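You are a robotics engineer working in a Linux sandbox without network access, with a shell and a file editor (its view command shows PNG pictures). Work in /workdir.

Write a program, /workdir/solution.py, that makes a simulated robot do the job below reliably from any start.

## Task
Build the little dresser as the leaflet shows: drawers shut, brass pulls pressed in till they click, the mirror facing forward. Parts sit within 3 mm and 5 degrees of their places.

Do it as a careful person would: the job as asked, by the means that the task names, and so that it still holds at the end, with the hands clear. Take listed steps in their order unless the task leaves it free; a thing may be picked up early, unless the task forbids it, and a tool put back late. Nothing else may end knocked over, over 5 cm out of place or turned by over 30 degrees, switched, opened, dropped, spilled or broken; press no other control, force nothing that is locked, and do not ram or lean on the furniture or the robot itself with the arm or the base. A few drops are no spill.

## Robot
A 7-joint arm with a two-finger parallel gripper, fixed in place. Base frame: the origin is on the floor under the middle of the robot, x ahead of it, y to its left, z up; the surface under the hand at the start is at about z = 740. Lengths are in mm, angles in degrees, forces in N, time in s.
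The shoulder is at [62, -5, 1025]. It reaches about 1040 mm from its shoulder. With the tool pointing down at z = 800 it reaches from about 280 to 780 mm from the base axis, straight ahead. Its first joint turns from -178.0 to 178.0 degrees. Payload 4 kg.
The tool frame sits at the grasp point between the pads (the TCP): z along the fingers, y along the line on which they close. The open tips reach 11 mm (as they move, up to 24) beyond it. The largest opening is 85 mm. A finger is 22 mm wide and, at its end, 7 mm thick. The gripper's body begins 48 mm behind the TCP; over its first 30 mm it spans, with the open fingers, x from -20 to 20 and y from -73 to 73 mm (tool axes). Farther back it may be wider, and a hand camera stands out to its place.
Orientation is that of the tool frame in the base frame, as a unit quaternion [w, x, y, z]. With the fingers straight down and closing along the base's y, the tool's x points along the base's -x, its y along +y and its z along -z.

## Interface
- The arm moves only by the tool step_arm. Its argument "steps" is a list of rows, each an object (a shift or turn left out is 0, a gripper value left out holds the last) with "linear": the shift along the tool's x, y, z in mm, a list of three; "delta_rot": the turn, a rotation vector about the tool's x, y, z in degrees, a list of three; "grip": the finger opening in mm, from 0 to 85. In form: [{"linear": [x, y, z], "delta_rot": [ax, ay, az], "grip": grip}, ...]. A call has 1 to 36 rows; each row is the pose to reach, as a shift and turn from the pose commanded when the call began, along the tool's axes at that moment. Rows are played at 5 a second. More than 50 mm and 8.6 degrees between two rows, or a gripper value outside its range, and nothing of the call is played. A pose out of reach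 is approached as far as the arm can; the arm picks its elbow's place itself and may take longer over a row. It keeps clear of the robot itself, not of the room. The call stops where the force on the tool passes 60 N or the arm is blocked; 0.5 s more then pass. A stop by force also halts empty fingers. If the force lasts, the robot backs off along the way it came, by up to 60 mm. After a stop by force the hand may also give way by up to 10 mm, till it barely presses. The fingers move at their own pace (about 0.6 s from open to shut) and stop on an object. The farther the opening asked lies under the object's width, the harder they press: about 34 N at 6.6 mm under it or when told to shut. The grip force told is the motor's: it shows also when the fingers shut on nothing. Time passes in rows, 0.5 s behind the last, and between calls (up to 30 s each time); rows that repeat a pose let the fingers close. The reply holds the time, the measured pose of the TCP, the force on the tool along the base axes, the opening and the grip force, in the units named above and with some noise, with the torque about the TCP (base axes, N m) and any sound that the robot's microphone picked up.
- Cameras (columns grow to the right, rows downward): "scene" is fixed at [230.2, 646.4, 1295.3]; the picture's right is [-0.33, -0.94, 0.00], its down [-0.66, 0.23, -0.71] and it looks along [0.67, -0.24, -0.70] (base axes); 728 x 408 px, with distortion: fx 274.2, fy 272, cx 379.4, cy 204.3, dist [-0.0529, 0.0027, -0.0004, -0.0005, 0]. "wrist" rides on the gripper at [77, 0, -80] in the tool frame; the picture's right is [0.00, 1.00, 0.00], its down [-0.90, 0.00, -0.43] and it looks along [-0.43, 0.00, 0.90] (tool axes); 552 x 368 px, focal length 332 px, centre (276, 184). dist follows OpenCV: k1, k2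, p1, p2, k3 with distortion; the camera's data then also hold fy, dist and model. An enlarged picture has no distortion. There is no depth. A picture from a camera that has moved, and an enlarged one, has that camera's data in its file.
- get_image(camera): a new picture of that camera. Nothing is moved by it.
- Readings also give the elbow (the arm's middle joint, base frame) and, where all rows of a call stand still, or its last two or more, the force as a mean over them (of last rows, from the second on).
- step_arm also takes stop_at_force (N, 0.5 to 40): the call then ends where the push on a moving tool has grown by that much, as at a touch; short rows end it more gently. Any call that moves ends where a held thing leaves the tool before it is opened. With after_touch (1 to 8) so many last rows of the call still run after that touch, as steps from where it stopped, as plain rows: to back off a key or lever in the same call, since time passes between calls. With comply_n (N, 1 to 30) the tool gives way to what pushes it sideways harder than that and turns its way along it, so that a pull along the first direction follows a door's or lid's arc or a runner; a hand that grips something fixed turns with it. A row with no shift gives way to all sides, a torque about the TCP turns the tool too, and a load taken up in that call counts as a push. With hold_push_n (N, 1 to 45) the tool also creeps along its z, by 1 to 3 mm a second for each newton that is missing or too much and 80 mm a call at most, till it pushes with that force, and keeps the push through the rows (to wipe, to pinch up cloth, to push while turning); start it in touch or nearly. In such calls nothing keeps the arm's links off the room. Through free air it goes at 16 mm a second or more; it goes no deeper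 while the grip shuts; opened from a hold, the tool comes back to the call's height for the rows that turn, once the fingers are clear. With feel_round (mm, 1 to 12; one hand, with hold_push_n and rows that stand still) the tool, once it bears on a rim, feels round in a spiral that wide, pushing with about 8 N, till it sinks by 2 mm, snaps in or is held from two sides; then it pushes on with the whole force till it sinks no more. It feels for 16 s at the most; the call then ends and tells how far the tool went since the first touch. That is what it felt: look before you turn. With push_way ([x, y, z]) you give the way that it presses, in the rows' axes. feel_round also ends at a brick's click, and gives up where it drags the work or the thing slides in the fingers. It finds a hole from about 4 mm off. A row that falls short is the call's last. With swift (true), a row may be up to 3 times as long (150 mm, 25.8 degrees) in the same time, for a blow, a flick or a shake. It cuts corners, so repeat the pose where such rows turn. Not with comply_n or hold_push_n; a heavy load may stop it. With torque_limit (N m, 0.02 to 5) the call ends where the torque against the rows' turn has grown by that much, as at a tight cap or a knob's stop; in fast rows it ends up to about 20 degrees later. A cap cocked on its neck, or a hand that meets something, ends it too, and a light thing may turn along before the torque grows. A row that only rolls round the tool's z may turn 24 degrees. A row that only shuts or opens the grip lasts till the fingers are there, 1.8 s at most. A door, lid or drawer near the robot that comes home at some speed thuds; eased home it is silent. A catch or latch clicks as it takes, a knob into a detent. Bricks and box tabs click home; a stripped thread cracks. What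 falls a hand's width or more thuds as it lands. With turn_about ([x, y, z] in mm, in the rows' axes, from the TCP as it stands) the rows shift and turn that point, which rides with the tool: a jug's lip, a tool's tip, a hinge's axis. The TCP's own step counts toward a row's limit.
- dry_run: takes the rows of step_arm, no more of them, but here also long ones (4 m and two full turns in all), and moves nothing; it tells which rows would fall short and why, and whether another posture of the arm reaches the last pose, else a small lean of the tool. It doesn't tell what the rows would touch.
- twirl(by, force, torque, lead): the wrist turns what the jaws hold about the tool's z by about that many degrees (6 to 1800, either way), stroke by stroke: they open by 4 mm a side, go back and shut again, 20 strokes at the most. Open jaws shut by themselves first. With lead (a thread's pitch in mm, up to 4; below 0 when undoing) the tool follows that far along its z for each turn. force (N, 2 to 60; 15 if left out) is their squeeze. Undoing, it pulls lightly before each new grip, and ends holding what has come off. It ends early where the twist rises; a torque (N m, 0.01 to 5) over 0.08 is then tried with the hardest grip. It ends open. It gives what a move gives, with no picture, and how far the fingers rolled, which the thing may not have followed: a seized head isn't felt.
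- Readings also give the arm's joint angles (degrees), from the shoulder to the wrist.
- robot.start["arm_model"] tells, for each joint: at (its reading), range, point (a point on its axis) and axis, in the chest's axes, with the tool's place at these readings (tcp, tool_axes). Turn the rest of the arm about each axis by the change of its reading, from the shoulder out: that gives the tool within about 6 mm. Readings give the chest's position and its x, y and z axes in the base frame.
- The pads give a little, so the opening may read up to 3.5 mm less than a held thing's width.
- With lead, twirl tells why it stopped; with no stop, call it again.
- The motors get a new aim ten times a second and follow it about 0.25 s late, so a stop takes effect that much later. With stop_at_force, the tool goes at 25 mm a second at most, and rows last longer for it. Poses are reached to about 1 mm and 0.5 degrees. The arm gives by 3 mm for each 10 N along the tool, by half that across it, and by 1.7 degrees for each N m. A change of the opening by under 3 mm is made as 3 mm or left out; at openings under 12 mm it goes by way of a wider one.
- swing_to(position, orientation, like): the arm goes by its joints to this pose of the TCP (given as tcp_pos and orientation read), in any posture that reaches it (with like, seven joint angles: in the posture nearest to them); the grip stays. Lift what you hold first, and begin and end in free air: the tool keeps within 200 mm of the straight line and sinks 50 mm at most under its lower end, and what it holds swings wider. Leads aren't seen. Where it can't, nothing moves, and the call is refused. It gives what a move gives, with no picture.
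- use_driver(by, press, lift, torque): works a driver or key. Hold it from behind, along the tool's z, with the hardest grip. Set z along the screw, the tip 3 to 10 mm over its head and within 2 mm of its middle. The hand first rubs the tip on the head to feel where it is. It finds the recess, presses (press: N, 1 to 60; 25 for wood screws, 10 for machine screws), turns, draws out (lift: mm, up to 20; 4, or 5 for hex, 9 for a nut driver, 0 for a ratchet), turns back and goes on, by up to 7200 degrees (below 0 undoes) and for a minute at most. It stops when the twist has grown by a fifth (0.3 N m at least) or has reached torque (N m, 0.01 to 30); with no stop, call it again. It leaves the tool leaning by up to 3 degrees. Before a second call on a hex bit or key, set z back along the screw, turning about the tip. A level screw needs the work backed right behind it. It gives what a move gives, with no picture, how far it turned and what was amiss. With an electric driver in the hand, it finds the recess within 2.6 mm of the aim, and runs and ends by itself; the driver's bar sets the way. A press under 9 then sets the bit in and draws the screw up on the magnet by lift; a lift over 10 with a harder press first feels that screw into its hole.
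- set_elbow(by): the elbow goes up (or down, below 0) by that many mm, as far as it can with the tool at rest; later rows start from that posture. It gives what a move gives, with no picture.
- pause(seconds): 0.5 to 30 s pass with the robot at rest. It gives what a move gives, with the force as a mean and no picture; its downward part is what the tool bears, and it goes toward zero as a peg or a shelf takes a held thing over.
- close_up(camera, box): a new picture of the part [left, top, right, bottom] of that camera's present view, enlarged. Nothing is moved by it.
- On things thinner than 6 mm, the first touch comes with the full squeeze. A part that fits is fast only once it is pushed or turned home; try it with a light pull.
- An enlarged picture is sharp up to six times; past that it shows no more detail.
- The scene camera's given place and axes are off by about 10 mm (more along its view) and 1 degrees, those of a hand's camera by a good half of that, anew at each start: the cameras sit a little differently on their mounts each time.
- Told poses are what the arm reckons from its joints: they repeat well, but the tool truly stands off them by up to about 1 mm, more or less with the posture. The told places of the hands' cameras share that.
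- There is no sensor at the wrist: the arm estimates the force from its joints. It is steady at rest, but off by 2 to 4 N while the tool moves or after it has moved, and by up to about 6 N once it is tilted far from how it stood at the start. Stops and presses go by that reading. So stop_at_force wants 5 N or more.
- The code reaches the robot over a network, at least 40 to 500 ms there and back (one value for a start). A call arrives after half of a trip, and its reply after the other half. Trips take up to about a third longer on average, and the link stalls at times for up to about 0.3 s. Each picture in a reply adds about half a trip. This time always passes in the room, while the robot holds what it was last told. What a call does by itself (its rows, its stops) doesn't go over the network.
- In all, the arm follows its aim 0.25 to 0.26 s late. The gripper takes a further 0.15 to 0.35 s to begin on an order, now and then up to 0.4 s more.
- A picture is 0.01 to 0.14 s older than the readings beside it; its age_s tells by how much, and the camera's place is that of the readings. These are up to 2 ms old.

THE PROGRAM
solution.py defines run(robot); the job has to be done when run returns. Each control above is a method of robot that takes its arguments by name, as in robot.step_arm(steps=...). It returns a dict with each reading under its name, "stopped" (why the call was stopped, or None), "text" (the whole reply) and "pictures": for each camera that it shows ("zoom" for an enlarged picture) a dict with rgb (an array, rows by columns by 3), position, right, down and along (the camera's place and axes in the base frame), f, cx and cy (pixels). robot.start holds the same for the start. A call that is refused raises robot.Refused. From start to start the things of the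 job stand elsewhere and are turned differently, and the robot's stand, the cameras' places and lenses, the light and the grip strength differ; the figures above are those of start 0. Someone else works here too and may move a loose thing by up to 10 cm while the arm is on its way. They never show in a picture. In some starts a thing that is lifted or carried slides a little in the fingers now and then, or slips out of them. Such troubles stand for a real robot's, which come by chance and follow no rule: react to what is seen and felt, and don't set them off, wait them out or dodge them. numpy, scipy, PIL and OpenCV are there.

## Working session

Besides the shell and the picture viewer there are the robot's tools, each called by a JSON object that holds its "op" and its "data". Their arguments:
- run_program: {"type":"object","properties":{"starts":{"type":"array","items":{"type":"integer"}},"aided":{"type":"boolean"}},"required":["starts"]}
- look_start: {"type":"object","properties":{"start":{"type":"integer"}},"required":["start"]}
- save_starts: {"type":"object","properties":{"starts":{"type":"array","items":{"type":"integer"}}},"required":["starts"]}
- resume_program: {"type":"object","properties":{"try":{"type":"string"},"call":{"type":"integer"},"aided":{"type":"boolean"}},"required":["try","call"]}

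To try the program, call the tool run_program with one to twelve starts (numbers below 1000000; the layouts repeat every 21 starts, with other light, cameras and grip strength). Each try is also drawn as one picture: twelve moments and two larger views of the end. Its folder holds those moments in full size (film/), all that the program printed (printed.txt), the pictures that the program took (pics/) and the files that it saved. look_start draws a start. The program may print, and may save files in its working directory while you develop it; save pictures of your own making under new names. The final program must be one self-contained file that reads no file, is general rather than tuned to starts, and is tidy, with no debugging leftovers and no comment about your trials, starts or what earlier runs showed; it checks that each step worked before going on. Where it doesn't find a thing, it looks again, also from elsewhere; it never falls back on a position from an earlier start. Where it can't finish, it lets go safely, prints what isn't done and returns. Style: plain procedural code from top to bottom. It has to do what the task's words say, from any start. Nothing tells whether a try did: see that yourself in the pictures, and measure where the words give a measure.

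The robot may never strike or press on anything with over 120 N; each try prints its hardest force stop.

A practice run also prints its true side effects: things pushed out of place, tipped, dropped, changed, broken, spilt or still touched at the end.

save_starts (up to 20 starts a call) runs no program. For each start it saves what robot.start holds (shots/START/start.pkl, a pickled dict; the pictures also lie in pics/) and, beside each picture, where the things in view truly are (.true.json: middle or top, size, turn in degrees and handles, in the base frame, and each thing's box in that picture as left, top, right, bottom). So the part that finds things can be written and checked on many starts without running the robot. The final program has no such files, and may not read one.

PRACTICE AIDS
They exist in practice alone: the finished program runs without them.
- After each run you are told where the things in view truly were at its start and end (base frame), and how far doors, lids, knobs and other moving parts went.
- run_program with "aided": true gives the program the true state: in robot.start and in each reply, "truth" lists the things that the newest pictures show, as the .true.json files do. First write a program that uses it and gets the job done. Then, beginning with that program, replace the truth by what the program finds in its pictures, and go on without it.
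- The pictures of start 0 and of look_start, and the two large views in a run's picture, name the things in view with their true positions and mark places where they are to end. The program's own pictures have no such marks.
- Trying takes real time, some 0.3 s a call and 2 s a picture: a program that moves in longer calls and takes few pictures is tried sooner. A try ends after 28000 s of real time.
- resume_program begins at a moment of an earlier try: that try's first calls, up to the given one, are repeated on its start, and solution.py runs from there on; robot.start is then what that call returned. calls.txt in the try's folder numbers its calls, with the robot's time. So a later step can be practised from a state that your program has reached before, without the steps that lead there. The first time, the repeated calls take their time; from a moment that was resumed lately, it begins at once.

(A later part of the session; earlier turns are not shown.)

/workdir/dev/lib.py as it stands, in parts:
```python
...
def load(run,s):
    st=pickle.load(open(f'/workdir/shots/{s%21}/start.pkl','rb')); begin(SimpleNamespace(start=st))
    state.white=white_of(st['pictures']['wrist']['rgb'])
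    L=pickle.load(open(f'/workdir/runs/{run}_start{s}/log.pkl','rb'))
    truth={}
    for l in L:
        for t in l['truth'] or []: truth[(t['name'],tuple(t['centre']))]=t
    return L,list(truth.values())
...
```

View /workdir/dev/g1.png

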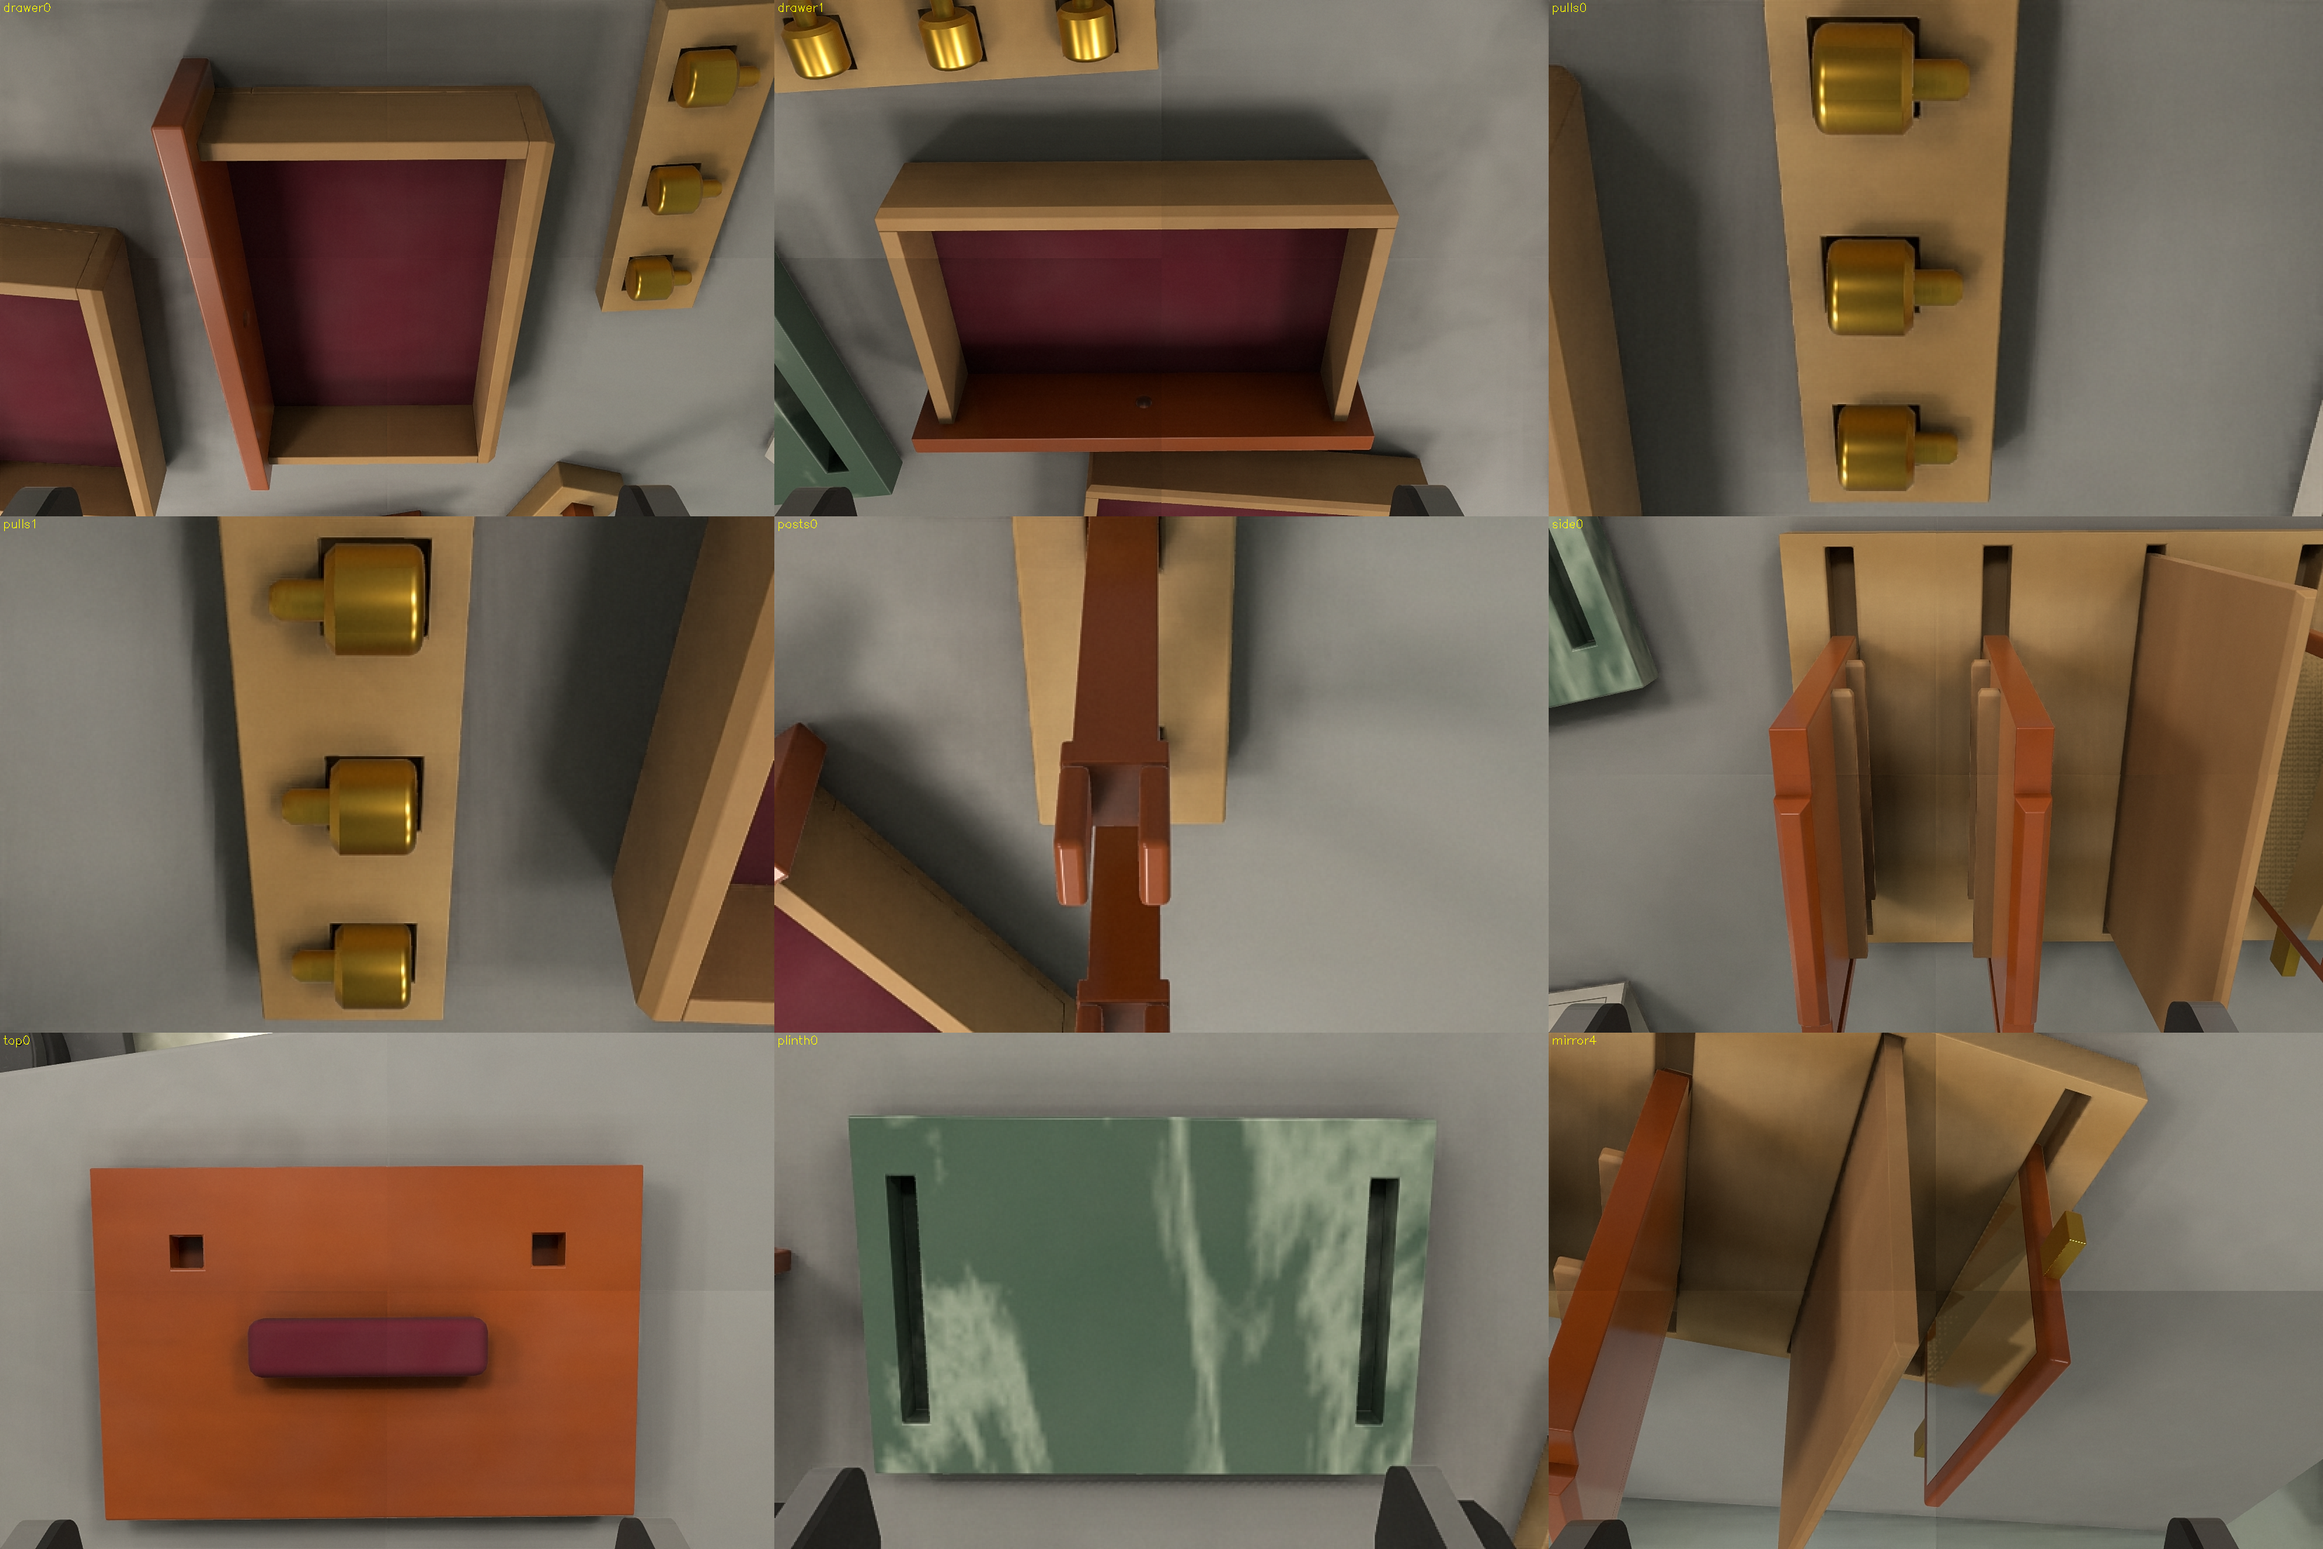

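View /workdir/runs/005_start0/leaflet2.png

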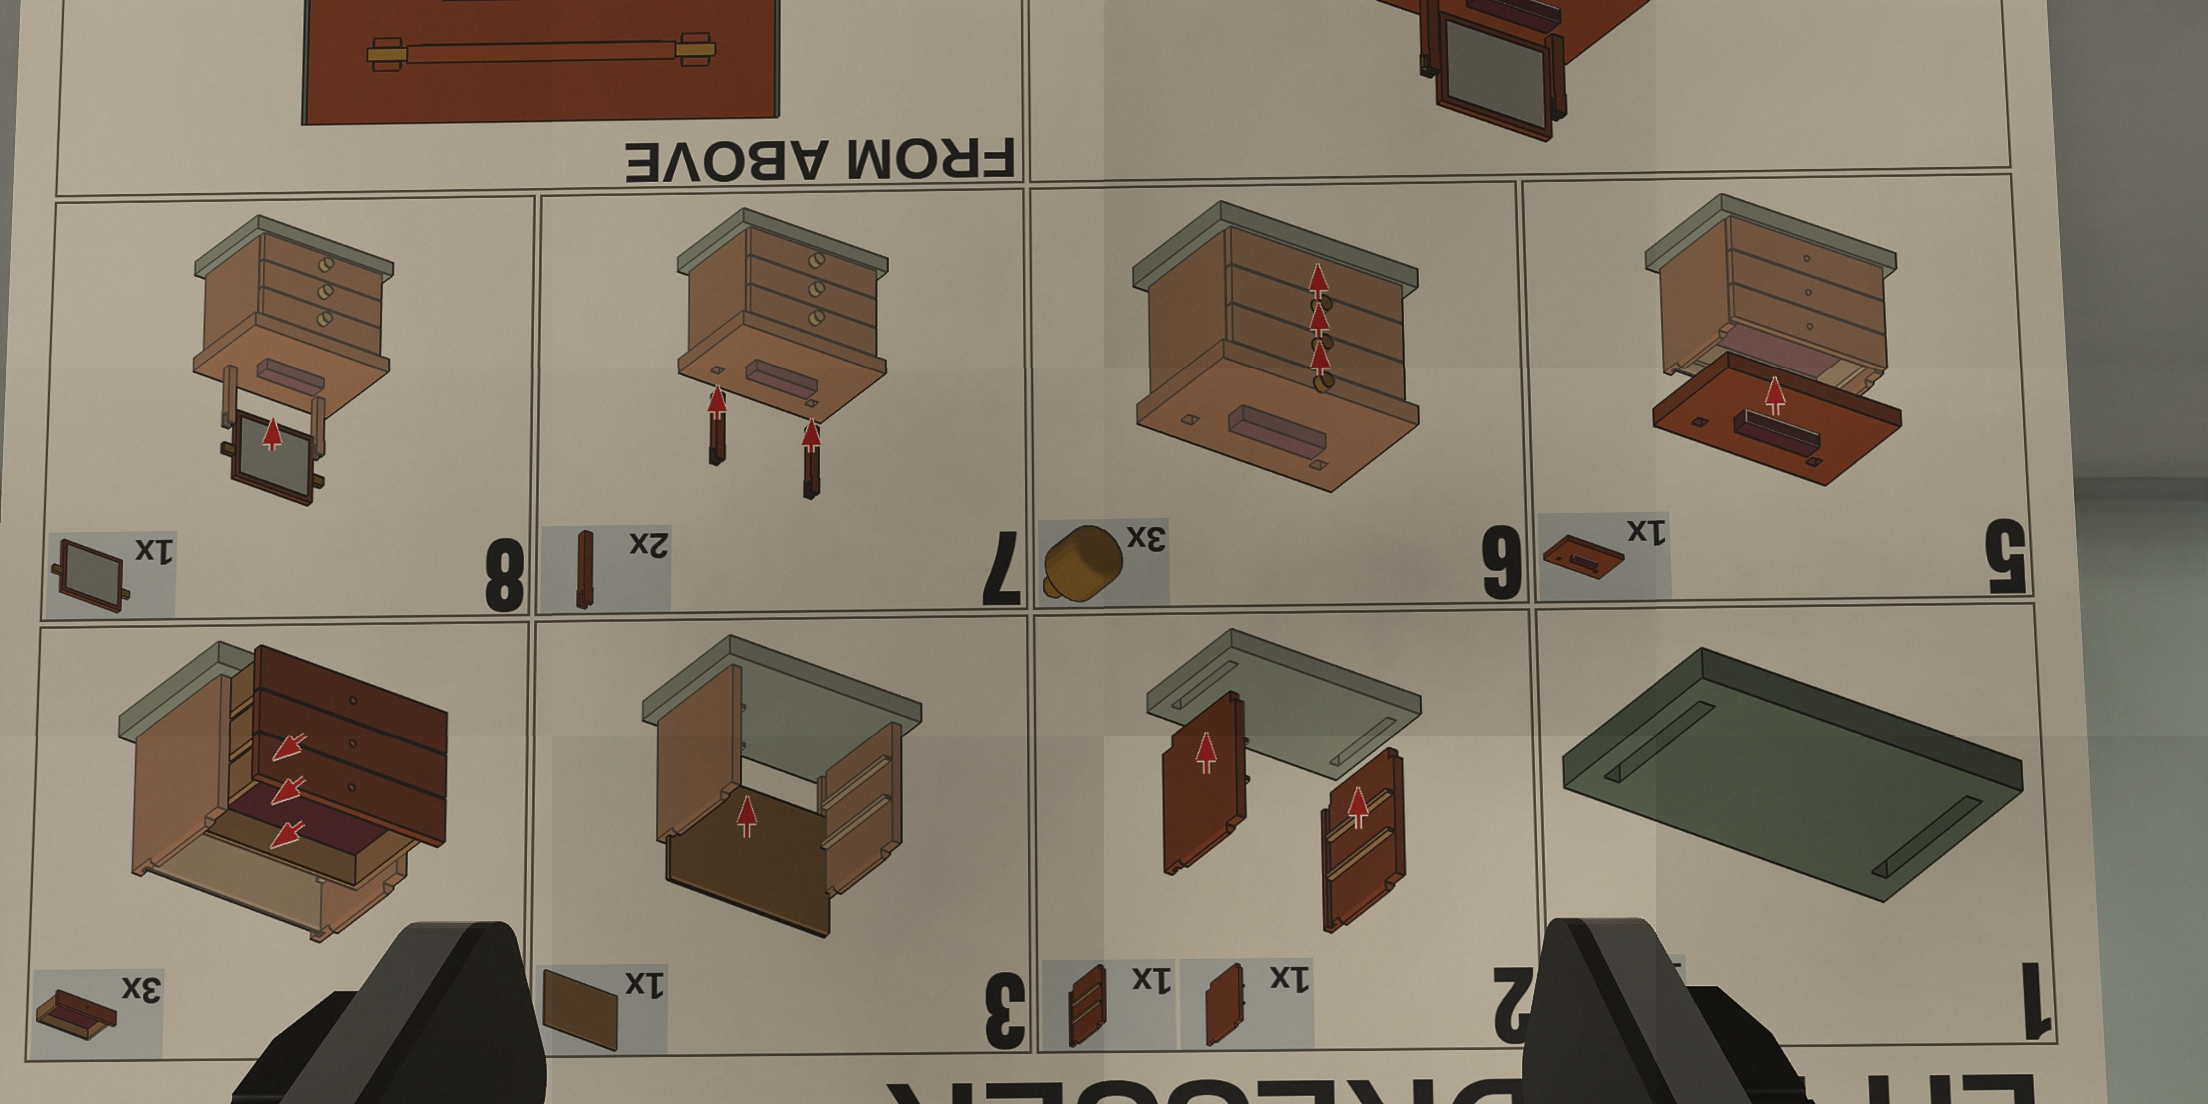

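```bash
cd /workdir && python3 - <<'E'
import json,glob,numpy as np
for s in range(20):
    T={}
    for f in sorted(glob.glob(f'shots/{s}/pics/*.true.json')):
        d=json.load(open(f))
        for t in (d if isinstance(d,list) else d.get('things',d)): T[(t['name'],tuple(t['centre']))]=t
    out=[]
    for (n,c),t in T.items():
        if n in('dresser plinth','little drawer','dresser top','framed mirror','post holder','knob holder','right dresser side'):
            az=np.degrees(np.arctan2(c[1],c[0]-60)); 
            out.append(f"{n.split()[-1][:4] if 'holder' not in n else n[:4]} r{np.hypot(c[0]-60,c[1]):.0f} a{az:.0f} y{(t['yaw']-az+180)%360-180:.0f}")
    print(s,' | '.join(out))
E
```

```text
0 plin r455 a27 y66 | side r658 a37 y-136 | draw r294 a-15 y-87 | draw r447 a-5 y-90 | draw r481 a-39 y-129 | top r605 a59 y23 | mirr r803 a47 y-56 | post r580 a-23 y-91 | knob r556 a0 y-91
1 plin r437 a2 y-83 | side r541 a23 y-126 | draw r351 a-40 y-42 | draw r497 a-26 y-70 | draw r532 a-53 y-130 | top r401 a43 y-135 | mirr r669 a37 y-50
2 plin r537 a63 y161 | side r690 a71 y-120 | draw r403 a38 y-82 | draw r547 a37 y-87 | draw r596 a15 y175 | top r651 a97 y37 | mirr r799 a83 y-42 | knob r700 a51 y-101
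3 plin r407 a62 y152 | side r681 a73 y-119 | draw r347 a30 y-74 | draw r524 a35 y-82 | draw r563 a7 y-157 | top r507 a90 y50 | mirr r787 a85 y-41
4 plin r398 a56 y-142 | side r599 a75 y-145 | draw r399 a20 y-66 | draw r552 a25 y-74 | draw r611 a3 y-123 | top r491 a93 y44 | mirr r762 a84 y-64
5 plin r373 a-4 y29 | side r526 a17 y-112 | draw r383 a-48 y-41 | draw r501 a-33 y-64 | draw r626 a-50 y-138 | top r438 a49 y30 | mirr r618 a33 y-38 | knob r638 a-14 y-100
6 plin r498 a10 y162 | side r556 a27 y-136 | draw r318 a-19 y-71 | draw r510 a-27 y-63 | draw r575 a-48 y-115 | top r421 a47 y32 | mirr r703 a38 y-57 | knob r572 a-10 y-84
7 plin r495 a22 y153 | side r624 a34 y-116 | draw r303 a-8 y-81 | draw r447 a-4 y-86 | draw r435 a-42 y-139 | top r560 a60 y-157 | mirr r725 a47 y-39
8 plin r509 a7 y169 | side r565 a20 y-104 | draw r312 a-26 y-57 | draw r471 a-24 y-63 | draw r505 a-49 y-143 | top r420 a43 y-143 | mirr r635 a37 y-31 | knob r622 a-17 y-96 | post r705 a-28 y-96
9 plin r396 a-4 y-70 | side r519 a17 y-109 | draw r383 a-46 y-42 | draw r514 a-32 y-55 | draw r619 a-50 y-115 | top r356 a40 y-128 | mirr r605 a35 y-37 | knob r561 a-16 y-83
10 plin r465 a61 y-21 | side r640 a72 y-111 | draw r386 a25 y-73 | draw r524 a30 y-68 | draw r574 a13 y-149 | top r512 a92 y-143 | mirr r730 a86 y-35 | knob r636 a44 y-89
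11 plin r382 a24 y-9 | side r635 a30 y-121 | draw r309 a-22 y-62 | draw r445 a-11 y-79 | draw r469 a-40 y-138 | top r554 a53 y-136 | mirr r749 a43 y-44 | post r553 a-12 y-86 | knob r614 a-4 y-87
12 plin r304 a11 y-178 | side r518 a27 y-123 | draw r308 a-45 y-54 | draw r453 a-28 y-65 | draw r548 a-53 y-106 | top r515 a60 y25 | mirr r642 a42 y-48 | post r600 a-34 y-54 | knob r536 a-20 y-68
13 plin r568 a52 y3 | side r620 a68 y-126 | draw r406 a18 y-67 | draw r556 a27 y-72 | draw r629 a2 y-155 | top r523 a93 y-158 | mirr r744 a80 y-48
14 plin r462 a14 y4 | side r611 a28 y-113 | draw r293 a-22 y-74 | draw r451 a-16 y-69 | draw r463 a-43 y-140 | top r470 a52 y46 | mirr r702 a42 y-37 | knob r565 a-8 y-90
15 plin r436 a62 y94 | side r646 a73 y-122 | draw r375 a25 y-78 | draw r521 a30 y-80 | draw r577 a10 y-135 | top r550 a94 y-153 | mirr r763 a85 y-44
16 plin r471 a-3 y-112 | side r550 a21 y-106 | draw r293 a-38 y-57 | draw r466 a-35 y-56 | draw r566 a-60 y-146 | top r426 a46 y-133 | mirr r628 a38 y-33 | knob r580 a-26 y-72 | post r676 a-35 y-78
17 plin r561 a58 y-79 | side r689 a75 y-105 | draw r348 a39 y-88 | draw r524 a30 y-73 | draw r543 a8 y-147 | top r494 a92 y-142 | mirr r757 a88 y-28
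18 plin r406 a19 y-118 | side r656 a33 y-107 | draw r297 a-23 y-63 | draw r436 a-15 y-79 | draw r445 a-46 y-136 | top r545 a56 y-144 | mirr r731 a47 y-31 | knob r555 a-6 y-99
19 plin r466 a53 y-123 | side r661 a72 y-105 | draw r390 a19 y-64 | draw r538 a26 y-77 | draw r516 a1 y-133 | top r510 a91 y-133 | mirr r731 a86 y-29 | knob r628 a35 y-81
```

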